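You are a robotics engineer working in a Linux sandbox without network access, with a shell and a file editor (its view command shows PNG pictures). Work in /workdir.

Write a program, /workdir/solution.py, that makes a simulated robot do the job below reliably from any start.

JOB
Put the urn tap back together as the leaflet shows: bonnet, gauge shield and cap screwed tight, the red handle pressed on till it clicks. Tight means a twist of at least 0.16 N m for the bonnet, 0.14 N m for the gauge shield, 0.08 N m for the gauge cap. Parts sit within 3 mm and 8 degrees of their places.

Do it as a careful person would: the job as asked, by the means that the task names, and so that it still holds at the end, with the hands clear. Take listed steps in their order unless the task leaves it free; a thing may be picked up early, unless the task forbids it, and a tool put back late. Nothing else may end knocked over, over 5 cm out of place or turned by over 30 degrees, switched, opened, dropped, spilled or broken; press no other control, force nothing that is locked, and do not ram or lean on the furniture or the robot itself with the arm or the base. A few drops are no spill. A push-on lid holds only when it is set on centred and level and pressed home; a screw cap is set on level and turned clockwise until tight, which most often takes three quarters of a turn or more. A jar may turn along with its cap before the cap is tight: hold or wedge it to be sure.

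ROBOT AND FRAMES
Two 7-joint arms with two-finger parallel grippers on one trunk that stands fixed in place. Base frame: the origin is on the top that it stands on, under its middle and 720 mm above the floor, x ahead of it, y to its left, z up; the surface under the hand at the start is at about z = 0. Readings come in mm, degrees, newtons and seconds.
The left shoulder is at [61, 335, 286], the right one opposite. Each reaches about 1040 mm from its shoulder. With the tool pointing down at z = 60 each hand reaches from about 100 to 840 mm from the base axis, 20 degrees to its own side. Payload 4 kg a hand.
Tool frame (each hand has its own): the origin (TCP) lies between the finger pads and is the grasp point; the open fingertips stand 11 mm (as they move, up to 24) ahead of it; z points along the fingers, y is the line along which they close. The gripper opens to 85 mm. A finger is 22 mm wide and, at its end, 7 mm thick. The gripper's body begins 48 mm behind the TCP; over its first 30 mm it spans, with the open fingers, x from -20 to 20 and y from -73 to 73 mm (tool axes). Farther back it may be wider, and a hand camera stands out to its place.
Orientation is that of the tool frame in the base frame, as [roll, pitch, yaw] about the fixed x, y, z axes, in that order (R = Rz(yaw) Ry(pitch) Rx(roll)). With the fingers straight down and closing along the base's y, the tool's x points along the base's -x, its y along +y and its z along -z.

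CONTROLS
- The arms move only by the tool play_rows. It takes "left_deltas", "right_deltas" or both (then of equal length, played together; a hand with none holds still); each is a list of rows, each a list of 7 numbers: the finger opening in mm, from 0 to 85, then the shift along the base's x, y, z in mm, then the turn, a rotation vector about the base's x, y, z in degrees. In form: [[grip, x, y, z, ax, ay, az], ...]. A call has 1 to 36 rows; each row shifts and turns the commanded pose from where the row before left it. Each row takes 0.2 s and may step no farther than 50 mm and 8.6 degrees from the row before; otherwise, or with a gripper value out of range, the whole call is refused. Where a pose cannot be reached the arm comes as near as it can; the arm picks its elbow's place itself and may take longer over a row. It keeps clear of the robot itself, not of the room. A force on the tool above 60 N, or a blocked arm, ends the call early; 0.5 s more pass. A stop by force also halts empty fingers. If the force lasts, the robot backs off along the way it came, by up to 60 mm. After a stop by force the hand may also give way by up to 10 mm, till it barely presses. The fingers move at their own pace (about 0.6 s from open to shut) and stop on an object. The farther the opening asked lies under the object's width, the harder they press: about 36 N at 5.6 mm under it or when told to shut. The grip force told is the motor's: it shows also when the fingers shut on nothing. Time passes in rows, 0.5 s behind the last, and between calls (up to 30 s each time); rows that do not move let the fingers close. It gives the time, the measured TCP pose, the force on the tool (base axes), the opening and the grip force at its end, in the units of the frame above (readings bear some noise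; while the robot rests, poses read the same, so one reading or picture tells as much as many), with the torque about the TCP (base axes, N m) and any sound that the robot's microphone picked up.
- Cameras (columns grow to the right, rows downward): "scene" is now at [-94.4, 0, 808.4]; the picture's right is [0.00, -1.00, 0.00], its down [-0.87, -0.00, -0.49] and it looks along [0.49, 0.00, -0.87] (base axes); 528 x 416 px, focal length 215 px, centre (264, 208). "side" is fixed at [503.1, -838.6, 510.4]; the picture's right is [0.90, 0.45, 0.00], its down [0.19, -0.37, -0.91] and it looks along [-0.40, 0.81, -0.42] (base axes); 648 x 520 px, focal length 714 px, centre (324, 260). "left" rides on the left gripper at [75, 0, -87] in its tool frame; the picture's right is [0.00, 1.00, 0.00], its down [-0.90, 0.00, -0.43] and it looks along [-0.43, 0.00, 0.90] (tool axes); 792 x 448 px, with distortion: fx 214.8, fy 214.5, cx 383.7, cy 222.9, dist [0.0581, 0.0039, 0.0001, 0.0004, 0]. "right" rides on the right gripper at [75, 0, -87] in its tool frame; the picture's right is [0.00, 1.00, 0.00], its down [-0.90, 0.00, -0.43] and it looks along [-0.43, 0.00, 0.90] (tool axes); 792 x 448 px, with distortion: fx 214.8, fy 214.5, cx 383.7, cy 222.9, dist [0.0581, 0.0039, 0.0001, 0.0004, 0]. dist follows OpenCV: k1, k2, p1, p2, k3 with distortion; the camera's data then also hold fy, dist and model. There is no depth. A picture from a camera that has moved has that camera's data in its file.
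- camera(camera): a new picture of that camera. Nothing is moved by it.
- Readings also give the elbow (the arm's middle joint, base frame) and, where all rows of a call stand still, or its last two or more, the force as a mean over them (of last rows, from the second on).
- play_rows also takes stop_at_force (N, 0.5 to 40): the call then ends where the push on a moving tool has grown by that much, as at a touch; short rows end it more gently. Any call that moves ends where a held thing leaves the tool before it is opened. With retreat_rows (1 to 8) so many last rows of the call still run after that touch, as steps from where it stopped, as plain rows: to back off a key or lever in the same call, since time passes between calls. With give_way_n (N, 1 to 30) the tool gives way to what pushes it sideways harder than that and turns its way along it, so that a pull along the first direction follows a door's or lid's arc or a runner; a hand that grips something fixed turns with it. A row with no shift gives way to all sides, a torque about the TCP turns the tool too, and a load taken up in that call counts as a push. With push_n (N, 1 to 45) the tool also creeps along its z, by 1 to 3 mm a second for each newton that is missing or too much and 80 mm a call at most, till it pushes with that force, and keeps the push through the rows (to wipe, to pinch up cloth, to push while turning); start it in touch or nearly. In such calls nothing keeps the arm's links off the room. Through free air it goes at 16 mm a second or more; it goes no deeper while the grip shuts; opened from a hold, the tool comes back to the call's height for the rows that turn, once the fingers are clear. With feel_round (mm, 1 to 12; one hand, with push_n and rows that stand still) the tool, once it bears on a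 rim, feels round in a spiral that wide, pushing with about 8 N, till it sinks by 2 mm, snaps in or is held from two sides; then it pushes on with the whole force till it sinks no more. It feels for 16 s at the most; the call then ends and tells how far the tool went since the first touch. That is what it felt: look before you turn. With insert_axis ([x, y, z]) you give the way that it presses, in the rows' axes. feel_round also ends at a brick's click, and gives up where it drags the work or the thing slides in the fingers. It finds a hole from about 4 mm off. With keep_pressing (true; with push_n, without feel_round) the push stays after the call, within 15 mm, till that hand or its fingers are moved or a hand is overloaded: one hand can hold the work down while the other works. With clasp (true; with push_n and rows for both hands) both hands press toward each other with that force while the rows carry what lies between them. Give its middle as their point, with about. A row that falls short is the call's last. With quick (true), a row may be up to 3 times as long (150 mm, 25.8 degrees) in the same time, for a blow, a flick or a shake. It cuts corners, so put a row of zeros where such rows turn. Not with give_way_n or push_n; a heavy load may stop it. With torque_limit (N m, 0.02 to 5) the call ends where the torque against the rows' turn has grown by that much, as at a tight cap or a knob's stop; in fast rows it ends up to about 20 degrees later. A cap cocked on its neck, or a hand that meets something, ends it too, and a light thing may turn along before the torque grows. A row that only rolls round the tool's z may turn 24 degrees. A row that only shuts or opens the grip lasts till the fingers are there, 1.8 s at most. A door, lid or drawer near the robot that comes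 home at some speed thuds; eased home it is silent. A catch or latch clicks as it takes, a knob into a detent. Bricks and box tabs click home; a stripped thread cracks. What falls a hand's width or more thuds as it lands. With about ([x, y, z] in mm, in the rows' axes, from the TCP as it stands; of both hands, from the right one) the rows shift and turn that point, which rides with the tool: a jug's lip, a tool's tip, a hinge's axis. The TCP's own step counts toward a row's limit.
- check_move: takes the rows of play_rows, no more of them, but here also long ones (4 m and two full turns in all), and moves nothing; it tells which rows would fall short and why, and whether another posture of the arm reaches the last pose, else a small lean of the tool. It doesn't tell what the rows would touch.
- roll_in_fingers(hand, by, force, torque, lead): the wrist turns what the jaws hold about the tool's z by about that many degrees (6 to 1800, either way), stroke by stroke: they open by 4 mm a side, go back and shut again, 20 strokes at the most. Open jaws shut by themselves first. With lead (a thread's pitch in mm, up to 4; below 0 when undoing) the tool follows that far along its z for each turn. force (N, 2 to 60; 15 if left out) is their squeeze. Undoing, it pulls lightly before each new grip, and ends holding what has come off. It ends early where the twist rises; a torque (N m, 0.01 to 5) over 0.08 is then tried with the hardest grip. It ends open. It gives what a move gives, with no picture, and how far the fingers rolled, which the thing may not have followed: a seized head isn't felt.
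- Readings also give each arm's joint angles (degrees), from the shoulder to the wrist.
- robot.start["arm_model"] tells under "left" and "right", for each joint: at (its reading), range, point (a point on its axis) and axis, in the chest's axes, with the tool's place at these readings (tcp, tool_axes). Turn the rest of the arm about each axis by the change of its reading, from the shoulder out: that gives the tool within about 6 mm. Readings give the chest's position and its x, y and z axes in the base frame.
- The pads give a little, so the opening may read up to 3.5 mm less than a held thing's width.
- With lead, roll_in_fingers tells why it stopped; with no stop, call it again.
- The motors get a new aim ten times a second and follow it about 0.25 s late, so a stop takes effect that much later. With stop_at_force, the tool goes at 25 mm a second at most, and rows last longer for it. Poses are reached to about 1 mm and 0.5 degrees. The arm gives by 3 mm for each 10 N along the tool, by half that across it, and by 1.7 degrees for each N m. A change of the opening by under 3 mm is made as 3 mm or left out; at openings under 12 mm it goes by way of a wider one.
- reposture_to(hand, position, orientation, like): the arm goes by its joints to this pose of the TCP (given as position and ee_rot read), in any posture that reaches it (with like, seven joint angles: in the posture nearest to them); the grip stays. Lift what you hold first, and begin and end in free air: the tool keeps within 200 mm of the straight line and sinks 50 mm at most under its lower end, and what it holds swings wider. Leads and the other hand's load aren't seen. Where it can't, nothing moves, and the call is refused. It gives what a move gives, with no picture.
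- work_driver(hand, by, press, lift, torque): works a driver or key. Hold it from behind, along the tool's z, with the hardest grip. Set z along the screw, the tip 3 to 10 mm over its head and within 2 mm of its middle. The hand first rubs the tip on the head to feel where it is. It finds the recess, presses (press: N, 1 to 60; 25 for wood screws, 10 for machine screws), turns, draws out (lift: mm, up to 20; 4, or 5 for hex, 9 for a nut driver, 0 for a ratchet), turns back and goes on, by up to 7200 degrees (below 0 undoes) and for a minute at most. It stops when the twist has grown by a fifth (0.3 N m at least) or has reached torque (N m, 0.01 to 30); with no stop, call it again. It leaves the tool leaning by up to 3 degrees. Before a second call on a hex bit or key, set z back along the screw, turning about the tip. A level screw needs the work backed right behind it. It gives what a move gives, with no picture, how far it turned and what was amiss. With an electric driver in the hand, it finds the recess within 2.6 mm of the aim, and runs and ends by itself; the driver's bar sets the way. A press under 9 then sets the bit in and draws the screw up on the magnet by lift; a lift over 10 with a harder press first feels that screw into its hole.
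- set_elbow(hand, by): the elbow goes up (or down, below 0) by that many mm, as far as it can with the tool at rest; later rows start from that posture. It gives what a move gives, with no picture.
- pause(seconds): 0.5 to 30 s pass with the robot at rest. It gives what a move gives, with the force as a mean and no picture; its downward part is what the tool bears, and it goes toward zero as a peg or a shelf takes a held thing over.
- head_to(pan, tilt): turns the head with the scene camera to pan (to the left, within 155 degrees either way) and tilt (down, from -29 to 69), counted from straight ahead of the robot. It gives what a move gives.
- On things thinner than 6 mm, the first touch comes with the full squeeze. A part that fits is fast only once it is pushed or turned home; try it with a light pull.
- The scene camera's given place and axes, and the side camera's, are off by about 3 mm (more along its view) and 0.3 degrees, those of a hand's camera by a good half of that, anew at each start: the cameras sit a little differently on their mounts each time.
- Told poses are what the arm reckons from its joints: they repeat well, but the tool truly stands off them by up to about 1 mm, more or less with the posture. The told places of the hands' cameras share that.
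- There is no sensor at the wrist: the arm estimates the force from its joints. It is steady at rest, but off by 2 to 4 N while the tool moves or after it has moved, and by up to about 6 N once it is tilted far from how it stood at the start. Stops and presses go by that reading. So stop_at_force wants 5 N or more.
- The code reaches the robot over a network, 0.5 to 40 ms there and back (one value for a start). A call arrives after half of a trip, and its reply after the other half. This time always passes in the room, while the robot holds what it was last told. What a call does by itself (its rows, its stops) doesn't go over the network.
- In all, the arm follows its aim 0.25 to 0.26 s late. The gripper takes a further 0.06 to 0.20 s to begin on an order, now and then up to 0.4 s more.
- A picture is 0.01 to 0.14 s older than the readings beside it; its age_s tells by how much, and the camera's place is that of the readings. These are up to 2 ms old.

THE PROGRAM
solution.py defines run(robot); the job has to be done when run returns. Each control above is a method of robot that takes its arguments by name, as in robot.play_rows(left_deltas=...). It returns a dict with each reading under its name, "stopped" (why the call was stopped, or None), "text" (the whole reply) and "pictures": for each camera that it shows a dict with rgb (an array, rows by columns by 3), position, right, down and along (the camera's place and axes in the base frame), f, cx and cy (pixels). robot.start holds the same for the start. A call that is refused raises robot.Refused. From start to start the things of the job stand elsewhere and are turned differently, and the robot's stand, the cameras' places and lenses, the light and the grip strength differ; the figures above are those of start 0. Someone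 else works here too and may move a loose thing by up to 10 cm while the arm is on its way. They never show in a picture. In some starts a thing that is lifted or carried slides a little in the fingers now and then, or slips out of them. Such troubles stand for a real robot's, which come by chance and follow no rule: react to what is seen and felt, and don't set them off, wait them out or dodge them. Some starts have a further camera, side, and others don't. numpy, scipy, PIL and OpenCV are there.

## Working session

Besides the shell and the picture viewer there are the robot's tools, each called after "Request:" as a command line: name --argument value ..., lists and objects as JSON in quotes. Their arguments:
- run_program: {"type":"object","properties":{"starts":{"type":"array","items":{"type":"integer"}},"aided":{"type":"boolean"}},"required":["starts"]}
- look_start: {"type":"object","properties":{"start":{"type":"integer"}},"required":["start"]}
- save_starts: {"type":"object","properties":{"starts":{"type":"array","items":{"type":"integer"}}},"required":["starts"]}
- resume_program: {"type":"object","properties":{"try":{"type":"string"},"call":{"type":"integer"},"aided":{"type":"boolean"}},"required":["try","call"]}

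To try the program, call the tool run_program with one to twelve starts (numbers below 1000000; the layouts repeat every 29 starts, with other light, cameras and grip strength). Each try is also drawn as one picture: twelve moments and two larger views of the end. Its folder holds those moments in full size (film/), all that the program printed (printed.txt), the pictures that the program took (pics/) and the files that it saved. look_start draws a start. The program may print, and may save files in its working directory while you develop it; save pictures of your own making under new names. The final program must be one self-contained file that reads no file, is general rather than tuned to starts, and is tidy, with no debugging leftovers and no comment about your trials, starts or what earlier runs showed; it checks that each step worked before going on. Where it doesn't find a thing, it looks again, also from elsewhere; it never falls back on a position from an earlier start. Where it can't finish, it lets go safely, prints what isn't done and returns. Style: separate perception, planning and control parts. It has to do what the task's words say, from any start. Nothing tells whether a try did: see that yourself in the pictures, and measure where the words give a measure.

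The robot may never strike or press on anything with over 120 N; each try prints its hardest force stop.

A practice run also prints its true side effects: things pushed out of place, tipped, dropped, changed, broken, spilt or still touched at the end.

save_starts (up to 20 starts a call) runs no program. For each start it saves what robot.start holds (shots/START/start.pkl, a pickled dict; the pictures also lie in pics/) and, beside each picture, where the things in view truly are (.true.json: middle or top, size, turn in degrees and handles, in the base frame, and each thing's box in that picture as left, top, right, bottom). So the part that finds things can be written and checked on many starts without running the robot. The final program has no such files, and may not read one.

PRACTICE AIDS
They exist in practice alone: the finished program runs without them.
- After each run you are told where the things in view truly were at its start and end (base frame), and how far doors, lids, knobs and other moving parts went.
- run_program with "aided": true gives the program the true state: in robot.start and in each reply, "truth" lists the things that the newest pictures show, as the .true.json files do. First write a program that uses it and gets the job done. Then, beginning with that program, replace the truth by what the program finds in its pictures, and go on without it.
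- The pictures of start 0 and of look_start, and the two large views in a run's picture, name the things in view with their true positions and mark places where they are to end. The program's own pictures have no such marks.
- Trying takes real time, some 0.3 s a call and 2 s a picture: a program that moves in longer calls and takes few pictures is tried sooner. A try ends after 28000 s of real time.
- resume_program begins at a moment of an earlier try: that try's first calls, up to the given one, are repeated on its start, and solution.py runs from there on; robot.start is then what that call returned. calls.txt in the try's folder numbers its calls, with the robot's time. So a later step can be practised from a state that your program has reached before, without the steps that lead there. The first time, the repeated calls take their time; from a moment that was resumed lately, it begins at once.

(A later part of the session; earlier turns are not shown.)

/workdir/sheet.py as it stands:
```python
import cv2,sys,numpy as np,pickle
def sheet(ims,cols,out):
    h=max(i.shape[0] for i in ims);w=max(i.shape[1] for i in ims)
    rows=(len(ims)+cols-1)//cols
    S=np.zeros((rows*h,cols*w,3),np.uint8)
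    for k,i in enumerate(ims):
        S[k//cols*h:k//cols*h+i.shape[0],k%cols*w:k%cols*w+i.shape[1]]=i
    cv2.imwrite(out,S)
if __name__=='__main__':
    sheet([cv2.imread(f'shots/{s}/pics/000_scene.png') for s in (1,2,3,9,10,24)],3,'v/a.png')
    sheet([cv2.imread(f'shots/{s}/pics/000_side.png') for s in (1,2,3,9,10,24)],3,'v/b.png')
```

View /workdir/v/a.png

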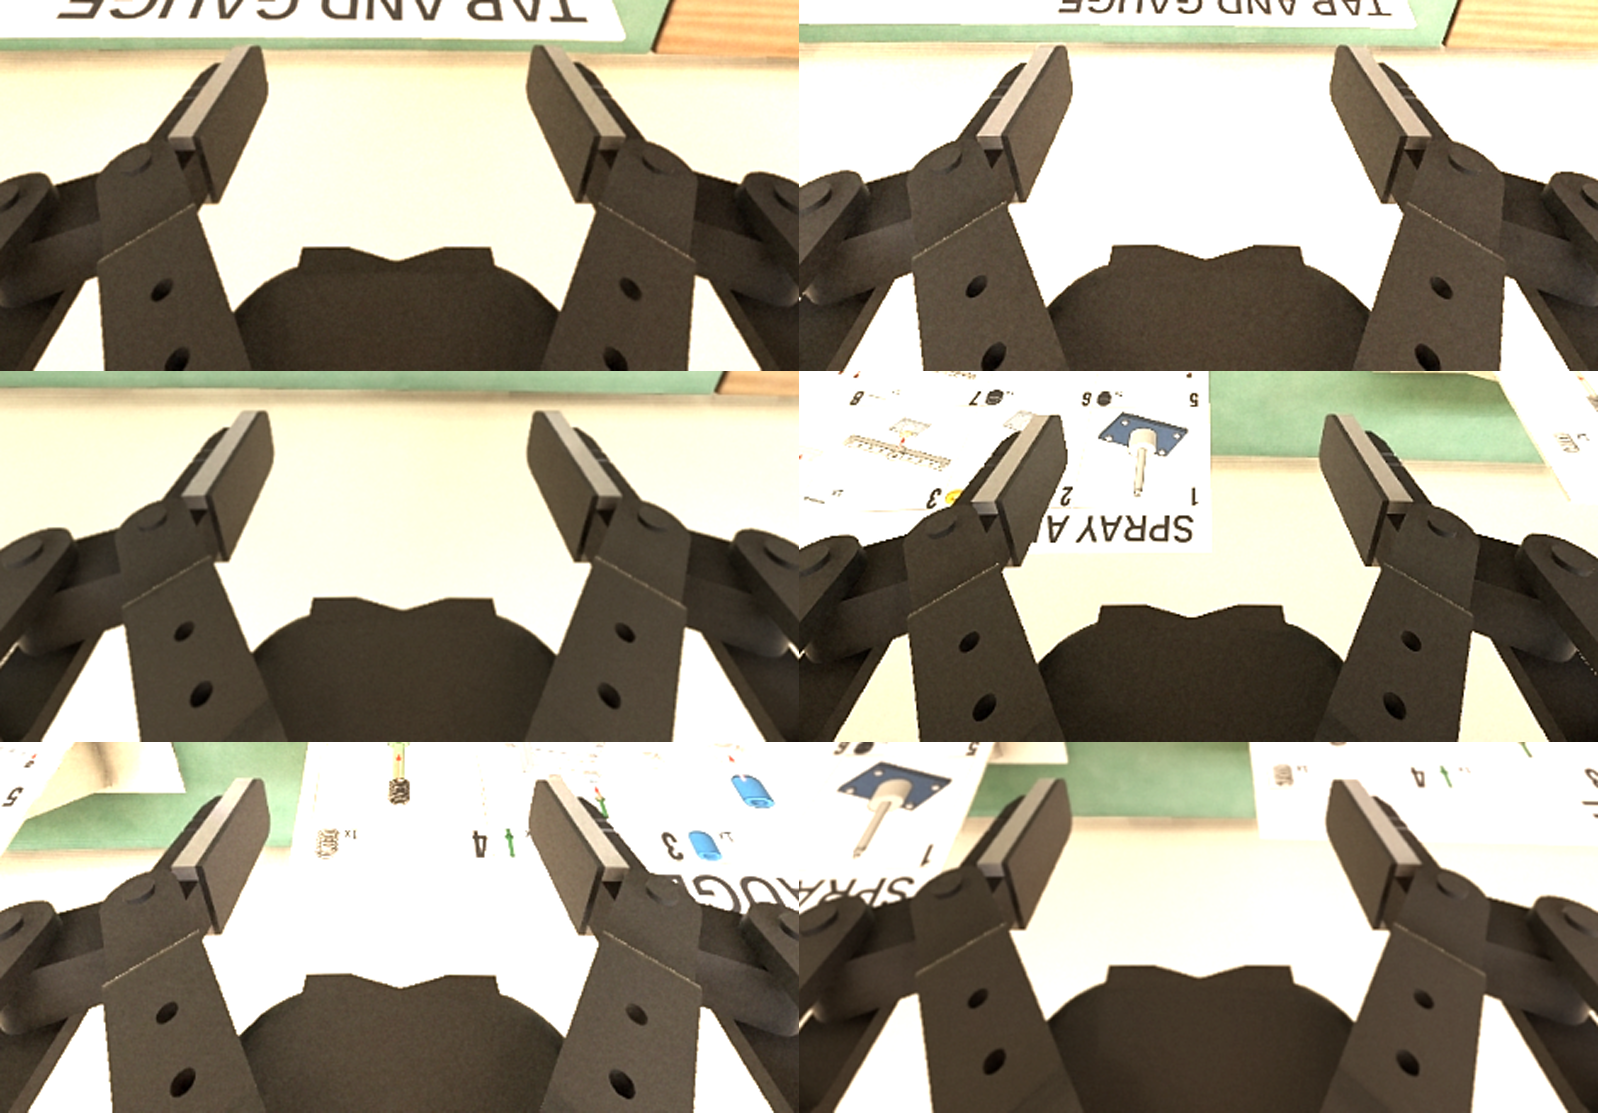

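```bash
mkdir -p /workdir/src; cd /workdir; cat > src/a_geometry.py <<'E'
"""Reassemble the urn tap with a two-armed robot, in the order of its leaflet.

Lengths are in mm, angles in degrees, places in the robot's base frame unless said otherwise.
Sections: geometry and models, perception, planning, control, the job.
"""
from dataclasses import dataclass, field

import cv2
import numpy as np
from scipy import ndimage
from scipy.spatial.transform import Rotation

# ======================================================================================
# Geometry
# ======================================================================================

HANDS = ("left", "right")
X, Y, Z = np.eye(3)


def unit(v):
    v = np.asarray(v, float)
    return v / np.maximum(np.linalg.norm(v, axis=-1, keepdims=True), 1e-12)


def turn(axis, degrees):
    """Rotation matrix about an axis."""
    return Rotation.from_rotvec(unit(axis) * np.radians(degrees)).as_matrix()


def heading(degrees):
    """Level unit vector."""
    return np.array([np.cos(np.radians(degrees)), np.sin(np.radians(degrees)), 0.0])


def bearing(v):
    return np.degrees(np.arctan2(v[1], v[0]))


def wrap(degrees, period=360.0):
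    return (degrees + period / 2) % period - period / 2


def angle_between(a, b):
    return np.degrees(np.arccos(np.clip(unit(a) @ unit(b), -1, 1)))


def swing(a, b):
    """The shortest rotation that takes direction a to direction b."""
    axis = np.cross(a, b)
    if np.linalg.norm(axis) < 1e-9:
        axis = np.cross(a, X if abs(a[0]) < 0.9 else Y)
    return turn(axis, angle_between(a, b))


@dataclass(frozen=True)
class Pose:
    """A frame: origin p, and axes as the columns of R."""
    p: np.ndarray
    R: np.ndarray = field(default_factory=lambda: np.eye(3))

    def __matmul__(self, other):
        return Pose(self.p + self.R @ other.p, self.R @ other.R)

    def inverse(self):
        return Pose(-self.R.T @ self.p, self.R.T)

    def apply(self, points):
        return np.asarray(points, float) @ self.R.T + self.p

    def local(self, points):
        return (np.asarray(points, float) - self.p) @ self.R

    def shifted(self, by):
        return Pose(self.p + by, self.R)

    def turned(self, R, about=None):
        about = self.p if about is None else about
        return Pose(about + R @ (self.p - about), R @ self.R)

    def toward(self, other, share):
        """The pose that far along the straight way to another."""
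        spin = Rotation.from_matrix(other.R @ self.R.T).as_rotvec()
        return Pose(self.p + share * (other.p - self.p), Rotation.from_rotvec(share * spin).as_matrix() @ self.R)

    def gap(self, other):
        """Distance and angle to another pose."""
        return np.linalg.norm(other.p - self.p), np.degrees(Rotation.from_matrix(other.R @ self.R.T).magnitude())

    @property
    def axis(self):
        return self.R[:, 2]


def tool_down(yaw):
    """Tool axes with the fingers straight down and the hand's camera on the side that yaw names."""
    return np.column_stack([heading(yaw), heading(yaw - 90), -Z])

E
cat > src/kin.py <<'E'

class ArmModel:
    """Kinematics of one seven-joint arm, for many postures at a time."""

    def __init__(self, description, chest):
        self.reference = np.array(description["at"], float)
        self.low, self.high = np.array(description["range"], float).T
        self.points = chest.apply(description["point"])
        self.axes = unit(np.array(description["axis"], float) @ chest.R.T)
        self.tool = chest @ Pose(np.array(description["tcp"], float),
                                 Rotation.from_matrix(np.array(description["tool_axes"]).T).as_matrix())
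        points, axes, _, _ = (a[0] for a in self.forward(np.zeros((1, 7))))
        self.foot = points[0] * [1, 1, 0]
        self.shoulder = np.array([*points[0, :2], points[1, 2]])
        self.upper, self.fore = points[3, 2] - points[1, 2], points[5, 2] - points[3, 2]
        self.stretched = self.forward(np.zeros((1, 7)))[3][0]
        self.hand = self.forward(np.zeros((1, 7)))[2][0, 2] - points[5, 2]
        self.signs = np.sign(axes[:, 1] + axes[:, 2])

    def forward(self, q):
        """Joint places, joint axes, tool places and tool axes of postures q (n by 7)."""
        q = np.radians(np.atleast_2d(q) - self.reference)
        R, p = np.broadcast_to(np.eye(3), (len(q), 3, 3)), np.zeros((len(q), 3))
        points, axes = [], []
        for j in range(7):
            points.append(R @ self.points[j] + p)
            axes.append(R @ self.axes[j])
            K = np.cross(np.eye(3), self.axes[j])
            R = R @ (np.eye(3) + np.sin(q[:, j, None, None]) * K + (1 - np.cos(q[:, j, None, None])) * (K @ K))
            p = points[-1] - R @ self.points[j]
        return np.stack(points, 1), np.stack(axes, 1), R @ self.tool.p + p, R @ self.tool.R

    def pose(self, q):
        _, _, p, R = self.forward(q)
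        return Pose(p[0], R[0])

    def follow(self, q, p, R, rounds=4):
        """Postures near q that put the tool at places p with axes R, and whether they do."""
        q, lever = np.array(np.atleast_2d(q), float), 200.0
        for n in range(rounds + 1):
            points, axes, at, has = self.forward(q)
            spin = Rotation.from_matrix(R @ has.transpose(0, 2, 1)).as_rotvec()
            error = np.hstack([p - at, lever * spin])
            if n == rounds:
                return q, np.linalg.norm(error, axis=1) < 1.5
            J = np.concatenate([np.cross(axes, at[:, None] - points), lever * axes], 2)
            weights = np.linalg.solve(J.transpose(0, 2, 1) @ J + 25.0 * np.eye(6), error[..., None])
            q += np.degrees((J @ weights)[..., 0])

    def solve(self, p, R, swivel):
        """Postures for tool places p and axes R, with the elbow swung from its highest place by swivel."""
        wrist = p - self.hand * R[:, :, 2] - self.shoulder
        span = np.linalg.norm(wrist, axis=1, keepdims=True)
        ahead = unit(wrist)
        side = unit(np.cross(Z, ahead))
        swivel = np.radians(swivel)[:, None]
        outward = np.cross(ahead, side) * np.cos(swivel) + side * np.sin(swivel)
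        along = np.clip((self.upper ** 2 - self.fore ** 2 + span ** 2) / (2 * span), -self.upper, self.upper)
        upper = unit(ahead * along + outward * np.sqrt(np.maximum(self.upper ** 2 - along ** 2, 1.0)))
        fore = unit(wrist - upper * self.upper)
        q, frame = np.zeros((len(p), 7)), np.broadcast_to(np.eye(3), R.shape)
        for j, link in ((0, upper), (2, fore), (4, R[:, :, 2])):
            v = np.einsum("nji,nj->ni", frame, link)
            q[:, j], q[:, j + 1] = np.arctan2(v[:, 1], v[:, 0]), np.arccos(np.clip(v[:, 2], -1, 1))
            frame = frame @ Rotation.from_euler("ZY", q[:, j:j + 2]).as_matrix()
        rest = frame.transpose(0, 2, 1) @ R @ self.stretched.T
        q[:, 6] = np.arctan2(rest[:, 1, 0], rest[:, 0, 0])
        q, reached = self.follow(np.degrees(q) * self.signs, p, R)
        return wrap(q), reached

    def slack(self, q):
        """Degrees to the nearest joint limit."""
        return np.minimum(q - self.low, self.high - q).min(-1)

E
cat src/a_geometry.py src/kin.py > k.py; cat > t2.py <<'E'
from k import *
import pickle,time
np.set_printoptions(precision=1,suppress=True,linewidth=200)
d=pickle.load(open('shots/0/start.pkl','rb'))
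chest=Pose(np.array(d['chest position']),np.array(d['chest axes']).T)
for h in HANDS:
    m=ArmModel(d['arm_model'][h],chest)
    print(m.shoulder,m.upper,m.fore,m.hand,m.signs,m.pose(d[h+'_joint angles']).p,d[h+'_position'])
    sw=np.arange(-90,91,30.)
    p=np.tile([280,0,90.],(len(sw),1));R=np.tile(tool_down(180),(len(sw),1,1))
    q,ok=m.solve(p,R,sw);print(q,ok)
    if h=='left':print(m.pose([54.8, 24.7, 2.9, 132.1, 80.4, 22.1, 51.6]).p,m.pose([-37.6, 99.7, -116.4, 124.0, 83.3, 117.4, 175.3]).p)
    n=10000;t=time.time();m.solve(np.tile([280,0,90.],(n,1)),np.tile(tool_down(180),(n,1,1)),np.linspace(-90,90,n));print(time.time()-t)
print(Rotation.from_matrix(tool_down(180)).as_euler('xyz',degrees=True))
E
python3 t2.py
```

```text
[ 59.9 329.9 285.8] 420.8349810471189 314.24928932281614 309.50045926659925 [-1.  1.  1.  1.  1.  1.  1.] [535.9  92.2 308.9] [535.7, 91.9, 309.3]
[[ 103.7   77.3  103.1  115.2  -72.9   96.1 -166. ]
 [ 103.5   56.2   81.4  115.2  -61.3   69.5 -176.2]
 [  90.8   37.4   50.8  114.8  -40.1   47.   163.3]
 [  56.1   29.7   -0.   113.5    0.    36.8  123.9]
 [  23.2   40.2  -49.1  112.3   41.8   47.1   84.1]
 [  12.2   59.3  -78.   112.    64.2   69.1   64. ]
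 [  12.7   79.8  -99.6  112.    76.9   95.    53.9]] [ True  True  True  True  True  True  True]
[395.1  90.  110.3] [400.1 320.3  60.4]
0.2642960548400879
[  60.1 -330.1  285.8] 420.78668996753225 314.3726387903871 309.5001170239075 [ 1.  1. -1.  1. -1.  1. -1.] [ 349.4 -299.1  362.2] [349.2, -299.3, 362.0]
[[  12.7   79.9  -99.6  112.    77.    95.    53.9]
 [  12.2   59.3  -78.   112.    64.2   69.1   63.9]
 [  23.2   40.2  -49.1  112.3   41.8   47.1   84.1]
 [  56.1   29.7    0.   113.5   -0.    36.8  123.9]
 [  90.8   37.4   50.9  114.8  -40.1   47.   163.3]
 [ 103.5   56.2   81.4  115.2  -61.3   69.5 -176.2]
 [ 103.7   77.3  103.1  115.2  -72.9   96.2 -166.1]] [ True  True  True  True  True  True  True]
0.23179340362548828
[180.   0. 180.]
```

```bash
cd /workdir; cat > explib.py <<'E'
import pickle,time
np.set_printoptions(precision=1,suppress=True,linewidth=220)
def euler(R): return Rotation.from_matrix(R).as_euler('xyz',degrees=True).tolist()
class Ex:
    def __init__(s,robot):
        s.r=robot; s.last=robot.start; s.log=[]
        d=robot.start
        s.g={h:(85 if d[h+'_width']>84 else d[h+'_width']) for h in HANDS}
        chest=Pose(np.array(d['chest position']),np.array(d['chest axes']).T)
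        am=d['arm_model'] if 'arm_model' in d else None
        s.m={h:ArmModel(am[h],chest) for h in HANDS} if am else None
    def pose(s,h): return Pose(np.array(s.last[h+'_position'],float), Rotation.from_euler('xyz',s.last[h+'_ee_rot'],degrees=True).as_matrix())
    def rows(s,h,P,g=None,step=45,ang=8):
        P0=s.pose(h)
        if g is not None: s.g[h]=g
        dp=P.p-P0.p; dr=np.degrees(Rotation.from_matrix(P.R@P0.R.T).as_rotvec())
        n=int(max(1,np.ceil(np.linalg.norm(dp)/step),np.ceil(np.linalg.norm(dr)/ang)))
        return [[float(v) for v in (s.g[h],*(dp/n),*(dr/n))] for _ in range(n)]
    def play(s,h,rows,**k):
        rows=[[float(v) for v in r] for r in rows]
        for i in range(0,len(rows),36):
            s.last=s.r.play_rows(**{h+'_deltas':rows[i:i+36]},**k)
        return s.last
    def go(s,h,P,g=None,step=45,ang=8,**k):
        r=s.play(h,s.rows(h,P,g,step,ang),**k)
        s.say(h,'go %s'%P.p)
        return r
    def grip(s,h,g):
        s.g[h]=g; s.play(h,[[g,0,0,0,0,0,0]]); s.say(h,'grip %s'%g)
    def ik(s,h,P,sw=None):
        sw=np.arange(-80,81,10.) if sw is None else np.array([sw],float)
        q,ok=s.m[h].solve(np.tile(P.p,(len(sw),1)),np.tile(P.R,(len(sw),1,1)),sw)
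        c=np.minimum(s.m[h].slack(q),20)-0.05*abs(sw)-100*~ok
        return q[c.argmax()]
    def rep(s,h,P,sw=None):
        q=s.ik(h,P,sw)
        try:
            s.last=s.r.reposture_to(hand=h,position=P.p.tolist(),orientation=euler(P.R),like=q.tolist())
            s.say(h,'rep %s %s'%(P.p,q)); return True
        except s.r.Refused as e: print('REFUSED',P.p,q,e); return False
    def home(s,h): return s.rep(h,Pose(np.array([330,330*(1 if h=='left' else -1)*0.8,380.]),tool_down(180+(-30 if h=='left' else 30))))
    def check(s,h,P,m=''):
        print('check',m,P.p,s.r.check_move(**{h+'_deltas':s.rows(h,P,step=4000,ang=360)})['text'])
    def say(s,h,m=''):
        r=s.last
        extra={k:v for k,v in r.items() if not k.startswith(('left_','right_','chest','head','left j','right j')) and k not in('text','t','stopped','truth','pictures')}
        print(m,'| t',r['t'],r[h+'_position'],r[h+'_ee_rot'],'F',r[h+'_wrist_force'],'M',r[h+'_moment'],'w',r[h+'_width'],r[h+'_grasp_force'],'q',np.round(r[h+'_joint angles']).astype(int).tolist(),r['stopped'] or '',extra or '')
    def pic(s,c,name=''):
        r=s.r.camera(camera=c); p=r['pictures'][c]
        s.log.append(dict(name=name,cam=c,pic=p,read={k:v for k,v in s.last.items() if k!='pictures'},truth=r.get('truth')))
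        pickle.dump(s.log,open('log.pkl','wb'))
        return p
E
cat > e1.py <<'E'
def P(x,y,z,yaw=180,R=None): return Pose(np.array([x,y,z],float),tool_down(yaw) if R is None else R)
def run(robot):
    x=Ex(robot)
    x.home('right'); x.home('left')
    h='left'
    # mast limits
    for yaw in (0,90,270):
      for z in (25,):
        if x.rep(h,P(200,0,200,yaw)):
            x.check(h,P(0,0,200,yaw),'z200 yaw%d'%yaw)
            for zz in (130,80,25):
                r=x.rows(h,P(200,0,zz,yaw),step=4000)+[[85,-200,0,0,0,0,0]]
                print(' yaw',yaw,'z',zz,robot.check_move(left_deltas=r)['text'])
                r=[[20]+v[1:] for v in r]
                print(' yaw',yaw,'z',zz,'g20',robot.check_move(left_deltas=r)['text'])
    for xx in (30,-20):
      for yaw in (90,0):
        if x.rep(h,P(xx+30,130,250,yaw)):
            for zz in (200,25):
                r=x.rows(h,P(xx,130,zz,yaw),step=4000)+[[85,0,-130,0,0,0,0]]
                print(' side x',xx,'yaw',yaw,'z',zz,robot.check_move(left_deltas=r)['text'])
    x.home('left')
    h='right'
    for yaw in (270,0):
        if x.rep(h,P(130,150,250,yaw)):
            for zz in (200,25):
                r=x.rows(h,P(60,150,zz,yaw),step=4000)+[[85,0,180,0,0,0,0]]
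                print(' base yaw',yaw,'z',zz,robot.check_move(right_deltas=r)['text'])
    # look at the left gripper from the right camera
    x.home('right')
    x.rep('left',P(250,60,250,180))
    x.rep('right',Pose(np.array([250,-110,250.]),turn(X,50)@tool_down(270)))
    x.pic('right','grip side')
    x.rep('left',P(250,60,250,270))
    for g in (85,60,40,30,20,10,0):
        x.grip('left',g); x.pic('right','g%d'%g); x.pic('left','own g%d'%g)
    x.grip('left',85)
    x.rep('left',P(250,60,250,90)); x.pic('right','back')
    x.home('right')
    x.rep('left',P(100,0,250,0));x.pic('left','mast')
    x.rep('left',P(0,130,150,90));x.pic('left','mast')
    x.rep('left',P(170,0,130,0));x.pic('left','mast')
E
cat src/a_geometry.py src/kin.py explib.py e1.py > solution.py
```

```text
(no output)
```

Request:
run_program --starts '[0]'

```text
start 0: the program ran to its end; ended at 211 s after 81 calls; force stops 0; side effects: none; picture: runs/005_start0/film.png
truly, at the start (base frame, mm): seat cup middle [189.0, -318.0, 11.0], turned 25.0 degrees; valve stem middle [200.0, 214.0, 26.0], turned -23.0 degrees; valve spring middle [101.0, -91.0, 8.0], turned -131.0 degrees; gauge seal middle [194.0, -164.0, 4.0], turned -141.0 degrees; sight tube middle [284.0, 138.0, 54.0], turned -91.0 degrees; bonnet middle [179.0, -99.0, 21.0], turned -130.0 degrees; tap handle middle [218.0, 79.0, 9.0], turned 73.0 degrees; gauge shield middle [403.0, 322.0, 14.0], turned -158.0 degrees; gauge cap middle [247.0, -179.0, 8.0], turned 151.0 degrees; leaflet middle [489.0, -24.0, 133.0], turned -91.0 degrees; wash jet middle [303.0, -375.0, 17.0], turned -91.0 degrees; spacer bush middle [371.0, -367.0, 8.0], turned -91.0 degrees; wash jet middle [258.0, -374.0,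 17.0], turned -91.0 degrees; wash jet middle [302.0, -419.0, 17.0], turned -91.0 degrees; wash jet middle [257.0, -418.0, 17.0], turned -91.0 degrees; wash jet middle [213.0, -373.0, 17.0], turned -91.0 degrees
truly, at the end (base frame, mm): seat cup middle [189.0, -318.0, 11.0], turned 25.0 degrees; valve stem middle [200.0, 214.0, 26.0], turned -23.0 degrees; valve spring middle [101.0, -91.0, 8.0], turned -131.0 degrees; gauge seal middle [194.0, -164.0, 4.0], turned -141.0 degrees; sight tube middle [284.0, 138.0, 54.0], turned -91.0 degrees; bonnet middle [179.0, -99.0, 21.0], turned -130.0 degrees; tap handle middle [218.0, 79.0, 9.0], turned 73.0 degrees; gauge shield middle [403.0, 322.0, 14.0], turned -158.0 degrees; gauge cap middle [247.0, -179.0, 8.0], turned 151.0 degrees; draining block middle [284.0, 163.0, 9.0], turned -91.0 degrees; leaflet middle [489.0, -24.0, 133.0], turned -91.0 degrees; wash jet middle [303.0, -375.0, 17.0], turned -91.0 degrees; wash jet middle [258.0, -374.0, 17.0], turned -91.0 degrees; spacer bush middle [371.0, -367.0, 8.0], turned -91.0 degrees; wash jet middle [213.0, -373.0, 17.0], turned -91.0 degrees; wash jet middle [302.0, -419.0, 17.0], turned -91.0 degrees
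5] [179.7, 50.2, -90.3] F [5.6, 0.5, 1.9] M [-0.24, 0.61, 0.45] w 85.3 0.0 q [-73, 10, -73, 142, -56, 52, -47]  
rep [250.  60. 250.] [ 54.7   6.9   0.1 110.4  -0.   62.7  35.4] | t 155.2 [249.9, 59.9, 249.9] [-179.9, 0.1, -90.2] F [-0.9, 1.2, 0.7] M [-0.21, -0.11, 0.01] w 85.3 0.1 q [53, 7, -2, 110, 0, 63, 35]  
grip 85 | t 155.9 [249.9, 59.9, 249.9] [-179.9, 0.1, -90.2] F [-0.8, 1.3, 0.8] M [-0.21, -0.1, 0.01] w 85.3 0.1 q [53, 7, -2, 110, 0, 63, 35]  
grip 60 | t 157.1 [249.9, 59.9, 249.9] [-179.9, 0.1, -90.2] F [-0.8, 1.3, 0.7] M [-0.22, -0.11, 0.01] w 60.5 0.0 q [53, 7, -2, 110, 0, 63, 35]  
grip 40 | t 158.4 [249.9, 59.9, 249.8] [-179.9, 0.1, -90.2] F [-0.9, 1.3, 0.7] M [-0.21, -0.12, 0.04] w 40.3 0.2 q [53, 7, -2, 110, 0, 63, 35]  
grip 30 | t 159.4 [249.9, 59.9, 249.8] [-179.9, 0.1, -90.2] F [-0.9, 1.3, 0.7] M [-0.23, -0.11, 0.03] w 30.2 0.1 q [53, 7, -2, 110, 0, 63, 35]  
grip 20 | t 160.4 [250.0, 59.9, 249.8] [-179.9, 0.1, -90.2] F [-0.9, 1.3, 0.8] M [-0.22, -0.11, 0.03] w 20.5 0.1 q [53, 7, -2, 110, 0, 63, 35]  
grip 10 | t 161.4 [250.0, 59.9, 249.8] [-179.9, 0.1, -90.2] F [-0.9, 1.2, 0.7] M [-0.21, -0.12, 0.02] w 10.4 0.1 q [53, 7, -2, 110, 0, 63, 35]  
grip 0 | t 162.5 [250.0, 59.9, 249.7] [-179.9, 0.1, -90.2] F [-0.9, 1.3, 0.7] M [-0.2, -0.11, 0.03] w 0.0 26.3 q [53, 7, -2, 110, 0, 63, 35]  
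grip 85 | t 163.9 [250.0, 59.8, 249.7] [-179.9, 0.1, -90.2] F [-0.9, 1.4, 0.8] M [-0.25, -0.12, 0.0] w 85.0 0.0 q [53, 7, -2, 110, 0, 63, 35]  
rep [250.  60. 250.] [  54.7    6.9    0.1  110.4   -0.    62.7 -144.6] | t 173.7 [249.6, 60.3, 249.4] [179.8, 0.2, 90.0] F [0.6, -0.2, -0.3] M [0.04, 0.0, -0.04] w 85.0 0.0 q [56, 7, 1, 111, 0, 62, -144]  
rep [ 330. -264.  380.] [ 137.8    9.7  137.8   99.    -6.5   88.2 -149.4] | t 183.5 [329.9, -263.8, 380.0] [-179.9, -0.2, -149.9] F [1.1, 0.5, 0.7] M [-0.23, 0.44, 0.07] w 85.3 0.0 q [128, 12, 131, 99, -9, 89, -146]  
rep [100.   0. 250.] [ 82.9   7.2   0.1 110.   -0.   62.8 -82.8] | t 187.3 [100.0, 0.2, 249.9] [-179.8, 0.2, -0.1] F [1.5, 1.4, 0.9] M [-0.17, 0.14, 0.02] w 85.0 0.1 q [79, 8, -4, 110, 0, 63, -83]  
rep [  0. 130. 150.] [ 39.8  10.7 -73.1 138.3  16.2  39.6 144.7] | t 199.4 [-0.1, 130.0, 150.6] [180.0, 0.0, 90.2] F [0.1, 0.0, 1.0] M [0.04, -0.04, 0.12] w 85.0 0.0 q [38, 12, -75, 138, 18, 40, 143]  
rep [170.   0. 130.] [ 71.4  20.3  -0.  119.8  -0.   39.9 -71.3] | t 211.0 [169.8, -0.1, 129.4] [-179.8, 0.1, -0.3] F [-2.2, 0.7, 0.2] M [-0.13, -0.34, 0.02] w 85.0 0.1 q [72, 20, 0, 120, 0, 40, -71]
```

```bash
cd /workdir; d=$(ls -d runs/* | tail -1); ls $d; cut -c1-250 $d/printed.txt
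```

```text
calls.txt
film
film.png
log.pkl
pics
printed.txt
solution.py
rep [ 330. -264.  380.] [ 137.8    9.7  137.8   99.    -6.5   88.2 -149.4] | t 14.8 [329.6, -264.3, 379.7] [-179.9, -0.1, -149.9] F [0.8, -0.3, 0.0] M [-0.05, 0.26, 0.03] w 85.3 0.1 q [127, 12, 131, 99, -9, 89, -145]  
rep [330. 264. 380.] [ 137.5    9.7  137.5   98.9   -6.5   88.2 -149.4] | t 29.9 [330.3, 264.2, 380.4] [179.8, -0.1, 149.8] F [0.7, 0.4, 0.2] M [-0.03, 0.13, 0.08] w 85.3 0.0 q [127, 12, 131, 99, -9, 89, -145]  
rep [200.   0. 200.] [ 66.8  14.3   0.  111.6  -0.   54.1 -66.8] | t 36.5 [200.2, -0.2, 200.1] [179.9, -0.2, 0.0] F [-0.6, 1.6, -0.6] M [-0.15, -0.1, 0.09] w 85.3 0.1 q [67, 14, 0, 112, 0, 54, -67]  
check z200 yaw0 [  0.   0. 200.] left hand would fall short: row 1 (row 1: the arm would meet the robot's body; short by 26.0 mm and 0.0 degrees; no clear posture reaches the last pose from here; it does with the tool turned by [0.0, 15.0, 0.0] degre
 yaw 0 z 130 left hand would fall short: row 2 (row 2: the arm would meet the robot's body; short by 44.0 mm and 0.0 degrees; no clear posture reaches the last pose from here; it does with the tool turned by [-21.0, 21.0, 0.0] degrees about the base 
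 yaw 0 z 130 g20 left hand would fall short: row 2 (row 2: the arm would meet the robot's body; short by 44.0 mm and 0.0 degrees; no clear posture reaches the last pose from here; it does with the tool turned by [-21.0, 21.0, 0.0] degrees about the b
 yaw 0 z 80 left hand would fall short: row 2 (row 2: the arm would meet the robot's body; short by 56.0 mm and 0.0 degrees; no clear posture reaches the last pose from here)
 yaw 0 z 80 g20 left hand would fall short: row 2 (row 2: the arm would meet the robot's body; short by 56.0 mm and 0.0 degrees; no clear posture reaches the last pose from here)
 yaw 0 z 25 left hand would fall short: row 2 (row 2: the arm would meet the robot's body; short by 70.0 mm and 0.0 degrees; no clear posture reaches the last pose from here)
 yaw 0 z 25 g20 left hand would fall short: row 2 (row 2: the arm would meet the robot's body; short by 70.0 mm and 0.0 degrees; no clear posture reaches the last pose from here)
rep [200.   0. 200.] [  92.6   15.2   32.   112.5   -9.8   54.9 -145.8] | t 41.4 [199.8, 0.1, 200.1] [-179.8, -0.2, 90.0] F [-0.4, 1.3, -1.1] M [-0.13, -0.09, 0.08] w 85.3 0.0 q [90, 15, 29, 112, -9, 55, -147]  
check z200 yaw90 [  0.   0. 200.] left hand would fall short: row 1 (row 1: the arm would meet the robot's body; short by 59.0 mm and 0.0 degrees; no clear posture reaches the last pose from here)
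 yaw 90 z 130 left hand would fall short: row 2 (row 2: the arm would meet the robot's body; short by 77.0 mm and 0.0 degrees; no clear posture reaches the last pose from here)
 yaw 90 z 130 g20 left hand would fall short: row 2 (row 2: the arm would meet the robot's body; short by 77.0 mm and 0.0 degrees; no clear posture reaches the last pose from here)
 yaw 90 z 80 left hand would fall short: row 2 (row 2: the arm would meet the robot's body; short by 91.0 mm and 0.0 degrees; no clear posture reaches the last pose from here)
 yaw 90 z 80 g20 left hand would fall short: row 2 (row 2: the arm would meet the robot's body; short by 91.0 mm and 0.0 degrees; no clear posture reaches the last pose from here)
 yaw 90 z 25 left hand would fall short: row 2 (row 2: the arm would meet the robot's body; short by 111.0 mm and 0.0 degrees; no clear posture reaches the last pose from here)
 yaw 90 z 25 g20 left hand would fall short: row 2 (row 2: the arm would meet the robot's body; short by 111.0 mm and 0.0 degrees; no clear posture reaches the last pose from here)
rep [200.   0. 200.] [ 66.8  14.3   0.  111.6  -0.   54.1  23.2] | t 50.8 [200.2, -0.0, 199.8] [-179.8, -0.2, -90.0] F [0.4, 0.6, -0.6] M [-0.14, 0.03, 0.01] w 85.3 0.0 q [64, 14, -3, 112, 1, 54, 22]  
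check z200 yaw270 [  0.   0. 200.] left hand would fall short: row 1 (row 1: the arm would meet the robot's body; short by 59.0 mm and 0.0 degrees; no clear posture reaches the last pose from here)
 yaw 270 z 130 left hand would fall short: row 2 (row 2: the arm would meet the robot's body; short by 77.0 mm and 0.0 degrees; no clear posture reaches the last pose from here)
 yaw 270 z 130 g20 left hand would fall short: row 2 (row 2: the arm would meet the robot's body; short by 77.0 mm and 0.0 degrees; no clear posture reaches the last pose from here)
 yaw 270 z 80 left hand would fall short: row 2 (row 2: the arm would meet the robot's body; short by 91.0 mm and 0.0 degrees; no clear posture reaches the last pose from here)
 yaw 270 z 80 g20 left hand would fall short: row 2 (row 2: the arm would meet the robot's body; short by 91.0 mm and 0.0 degrees; no clear posture reaches the last pose from here)
 yaw 270 z 25 left hand would fall short: row 2 (row 2: the arm would meet the robot's body; short by 111.0 mm and 0.0 degrees; no clear posture reaches the last pose from here)
 yaw 270 z 25 g20 left hand would fall short: row 2 (row 2: the arm would meet the robot's body; short by 111.0 mm and 0.0 degrees; no clear posture reaches the last pose from here)
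rep [ 60. 130. 250.] [ -15.9   21.4 -123.5  126.3   19.3   67.2  152.7] | t 58.0 [59.9, 129.5, 249.7] [-179.8, -0.1, 89.9] F [-0.7, 0.2, -1.4] M [-0.13, -0.17, -0.01] w 85.3 0.1 q [-11, 24, -122, 126, 21, 68, 149]  
 side x 30 yaw 90 z 200 left hand would fall short: row 2 (row 2: the arm would meet the robot's body; short by 34.0 mm and 0.0 degrees; no clear posture reaches the last pose from here)
 side x 30 yaw 90 z 25 left hand would fall short: row 1, 2 (row 1: joint 4 at its end (1 is at the shoulder); short by 69.0 mm and 0.0 degrees; no clear posture reaches the last pose from here)
rep [ 60. 130. 250.] [ -56.9   12.1 -148.3  126.8    7.1   63.7  -95.1] | t 71.1 [60.3, 130.0, 250.5] [-179.9, 0.1, 0.0] F [-0.2, 0.9, 0.0] M [-0.11, 0.01, 0.05] w 85.3 0.1 q [-53, 12, -145, 127, 8, 64, -96]  
 side x 30 yaw 0 z 200 every row is in reach
 side x 30 yaw 0 z 25 left hand would fall short: row 1, 2 (row 1: joint 4 at its end (1 is at the shoulder); short by 77.0 mm and 0.0 degrees; no clear posture reaches the last pose from here)
rep [ 10. 130. 250.] [ -15.5   15.2 -128.7  125.7   13.1   64.6  150.1] | t 84.1 [10.7, 129.9, 250.2] [-179.8, 0.0, 90.0] F [-1.1, -0.8, 0.2] M [0.15, -0.16, 0.02] w 85.3 0.0 q [-9, 17, -125, 126, 15, 65, 146]  
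 side x -20 yaw 90 z 200 left hand would fall short: row 2 (row 2: the arm would meet the robot's body; short by 70.0 mm and 0.0 degrees; no clear posture reaches the last pose from here)
 side x -20 yaw 90 z 25 left hand would fall short: row 1, 2 (row 1: joint 4 at its end (1 is at the shoulder); short by 43.0 mm and 0.0 degrees; no clear posture reaches the last pose from here)
rep [ 10. 130. 250.] [ -40.4   11.2 -145.9  126.1    7.    63.5 -109.1] | t 97.7 [10.0, 130.3, 250.0] [179.8, 0.1, -0.1] F [-1.3, 0.2, 0.3] M [0.01, -0.15, 0.01] w 85.3 0.1 q [-41, 11, -146, 126, 7, 63, -109]  
 side x -20 yaw 0 z 200 left hand would fall short: row 2 (row 2: the arm would meet the robot's body; short by 95.0 mm and 0.0 degrees; no clear posture reaches the last pose from here; it does with the tool turned by [-21.0, 21.0, 0.0] degrees abou
 side x -20 yaw 0 z 25 left hand would fall short: row 1, 2 (row 1: joint 4 at its end (1 is at the shoulder); short by 53.0 mm and 0.0 degrees; no clear posture reaches the last pose from here)
rep [330. 264. 380.] [ 137.5    9.7  137.5   98.9   -6.5   88.2 -149.4] | t 110.7 [329.9, 263.8, 380.0] [-179.9, 0.0, 149.8] F [-1.0, -1.8, -0.7] M [0.1, -0.18, -0.03] w 85.3 0.1 q [127, 12, 131, 99, -9, 89, -145]  
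rep [130. 150. 250.] [ 112.6   32.5   51.8   83.8  -25.8   76.1 -149. ] | t 115.0 [130.0, 150.0, 249.5] [-180.0, -0.1, -90.1] F [1.3, 0.2, 1.4] M [0.07, 0.24, 0.06] w 85.3 0.0 q [112, 32, 50, 84, -25, 76, -150]  
 base yaw 270 z 200 right hand would fall short: row 2 (row 2: the arm would meet the other arm; short by 139.0 mm and 0.0 degrees; no clear posture reaches the last pose from here)
 base yaw 270 z 25 right hand would fall short: row 2 (row 2: the arm would meet the other arm; short by 110.0 mm and 0.0 degrees; no clear posture reaches the last pose from here)
rep [130. 150. 250.] [ 81.6  26.6   0.   82.5  -0.   70.9 -81.5] | t 119.2 [130.3, 149.7, 250.2] [-180.0, 0.1, 0.0] F [0.0, 0.0, 0.4] M [0.05, 0.14, -0.05] w 85.3 0.1 q [81, 26, 0, 82, 0, 71, -82]  
 base yaw 0 z 200 right hand would fall short: row 2 (row 2: the arm would meet the other arm; short by 139.0 mm and 0.0 degrees; no clear posture reaches the last pose from here)
 base yaw 0 z 25 right hand would fall short: row 2 (row 2: the arm would meet the robot's body; short by 127.0 mm and 0.0 degrees; no clear posture reaches the last pose from here)
rep [ 330. -264.  380.] [ 137.8    9.7  137.8   99.    -6.5   88.2 -149.4] | t 125.8 [329.8, -263.8, 379.7] [-179.9, 0.0, -149.8] F [1.3, -0.3, -0.5] M [-0.01, 0.39, 0.16] w 85.3 0.0 q [128, 12, 132, 99, -9, 89, -146]  
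rep [250.  60. 250.] [ 54.7   6.9   0.1 110.4  -0.   62.7 125.4] | t 140.1 [250.4, 60.1, 250.0] [180.0, 0.0, -179.7] F [0.5, 0.4, -0.3] M [0.01, 0.02, 0.11] w 85.3 0.1 q [53, 7, -2, 110, 0, 63, 125]  
rep [ 250. -110.  250.] [-75.2  11.4 -76.7 142.1 -55.3  49.8 -48.6] | t 149.9 [250.0, -110.2, 250.5] [179.7, 50.2, -90.3] F [5.6, 0.5, 1.9] M [-0.24, 0.61, 0.45] w 85.3 0.0 q [-73, 10, -73, 142, -56, 52, -47]  
rep [250.  60. 250.] [ 54.7   6.9   0.1 110.4  -0.   62.7  35.4] | t 155.2 [249.9, 59.9, 249.9] [-179.9, 0.1, -90.2] F [-0.9, 1.2, 0.7] M [-0.21, -0.11, 0.01] w 85.3 0.1 q [53, 7, -2, 110, 0, 63, 35]  
grip 85 | t 155.9 [249.9, 59.9, 249.9] [-179.9, 0.1, -90.2] F [-0.8, 1.3, 0.8] M [-0.21, -0.1, 0.01] w 85.3 0.1 q [53, 7, -2, 110, 0, 63, 35]  
grip 60 | t 157.1 [249.9, 59.9, 249.9] [-179.9, 0.1, -90.2] F [-0.8, 1.3, 0.7] M [-0.22, -0.11, 0.01] w 60.5 0.0 q [53, 7, -2, 110, 0, 63, 35]  
grip 40 | t 158.4 [249.9, 59.9, 249.8] [-179.9, 0.1, -90.2] F [-0.9, 1.3, 0.7] M [-0.21, -0.12, 0.04] w 40.3 0.2 q [53, 7, -2, 110, 0, 63, 35]  
grip 30 | t 159.4 [249.9, 59.9, 249.8] [-179.9, 0.1, -90.2] F [-0.9, 1.3, 0.7] M [-0.23, -0.11, 0.03] w 30.2 0.1 q [53, 7, -2, 110, 0, 63, 35]  
grip 20 | t 160.4 [250.0, 59.9, 249.8] [-179.9, 0.1, -90.2] F [-0.9, 1.3, 0.8] M [-0.22, -0.11, 0.03] w 20.5 0.1 q [53, 7, -2, 110, 0, 63, 35]  
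grip 10 | t 161.4 [250.0, 59.9, 249.8] [-179.9, 0.1, -90.2] F [-0.9, 1.2, 0.7] M [-0.21, -0.12, 0.02] w 10.4 0.1 q [53, 7, -2, 110, 0, 63, 35]  
grip 0 | t 162.5 [250.0, 59.9, 249.7] [-179.9, 0.1, -90.2] F [-0.9, 1.3, 0.7] M [-0.2, -0.11, 0.03] w 0.0 26.3 q [53, 7, -2, 110, 0, 63, 35]  
grip 85 | t 163.9 [250.0, 59.8, 249.7] [-179.9, 0.1, -90.2] F [-0.9, 1.4, 0.8] M [-0.25, -0.12, 0.0] w 85.0 0.0 q [53, 7, -2, 110, 0, 63, 35]  
rep [250.  60. 250.] [  54.7    6.9    0.1  110.4   -0.    62.7 -144.6] | t 173.7 [249.6, 60.3, 249.4] [179.8, 0.2, 90.0] F [0.6, -0.2, -0.3] M [0.04, 0.0, -0.04] w 85.0 0.0 q [56, 7, 1, 111, 0, 62, -144]  
rep [ 330. -264.  380.] [ 137.8    9.7  137.8   99.    -6.5   88.2 -149.4] | t 183.5 [329.9, -263.8, 380.0] [-179.9, -0.2, -149.9] F [1.1, 0.5, 0.7] M [-0.23, 0.44, 0.07] w 85.3 0.0 q [128, 12, 131, 99, -9, 89, -146]  
rep [100.   0. 250.] [ 82.9   7.2   0.1 110.   -0.   62.8 -82.8] | t 187.3 [100.0, 0.2, 249.9] [-179.8, 0.2, -0.1] F [1.5, 1.4, 0.9] M [-0.17, 0.14, 0.02] w 85.0 0.1 q [79, 8, -4, 110, 0, 63, -83]  
rep [  0. 130. 150.] [ 39.8  10.7 -73.1 138.3  16.2  39.6 144.7] | t 199.4 [-0.1, 130.0, 150.6] [180.0, 0.0, 90.2] F [0.1, 0.0, 1.0] M [0.04, -0.04, 0.12] w 85.0 0.0 q [38, 12, -75, 138, 18, 40, 143]  
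rep [170.   0. 130.] [ 71.4  20.3  -0.  119.8  -0.   39.9 -71.3] | t 211.0 [169.8, -0.1, 129.4] [-179.8, 0.1, -0.3] F [-2.2, 0.7, 0.2] M [-0.13, -0.34, 0.02] w 85.0 0.1 q [72, 20, 0, 120, 0, 40, -71]  
```

```bash
cd /workdir; python3 -c "
import cv2,pickle
from sheet import sheet
L=pickle.load(open('runs/005_start0/log.pkl','rb'))
N={}
for l in L: N.setdefault(l['name'],[]).append(l['pic']['rgb'][:,:,::-1])
f=lambda i: cv2.convertScaleAbs(i,alpha=1.5)
sheet([f(N['grip side'][0]),f(N['g85'][0]),f(N['g20'][0])]+N['mast'],2,'v/a.png')
"
```

```text
(no output)
```

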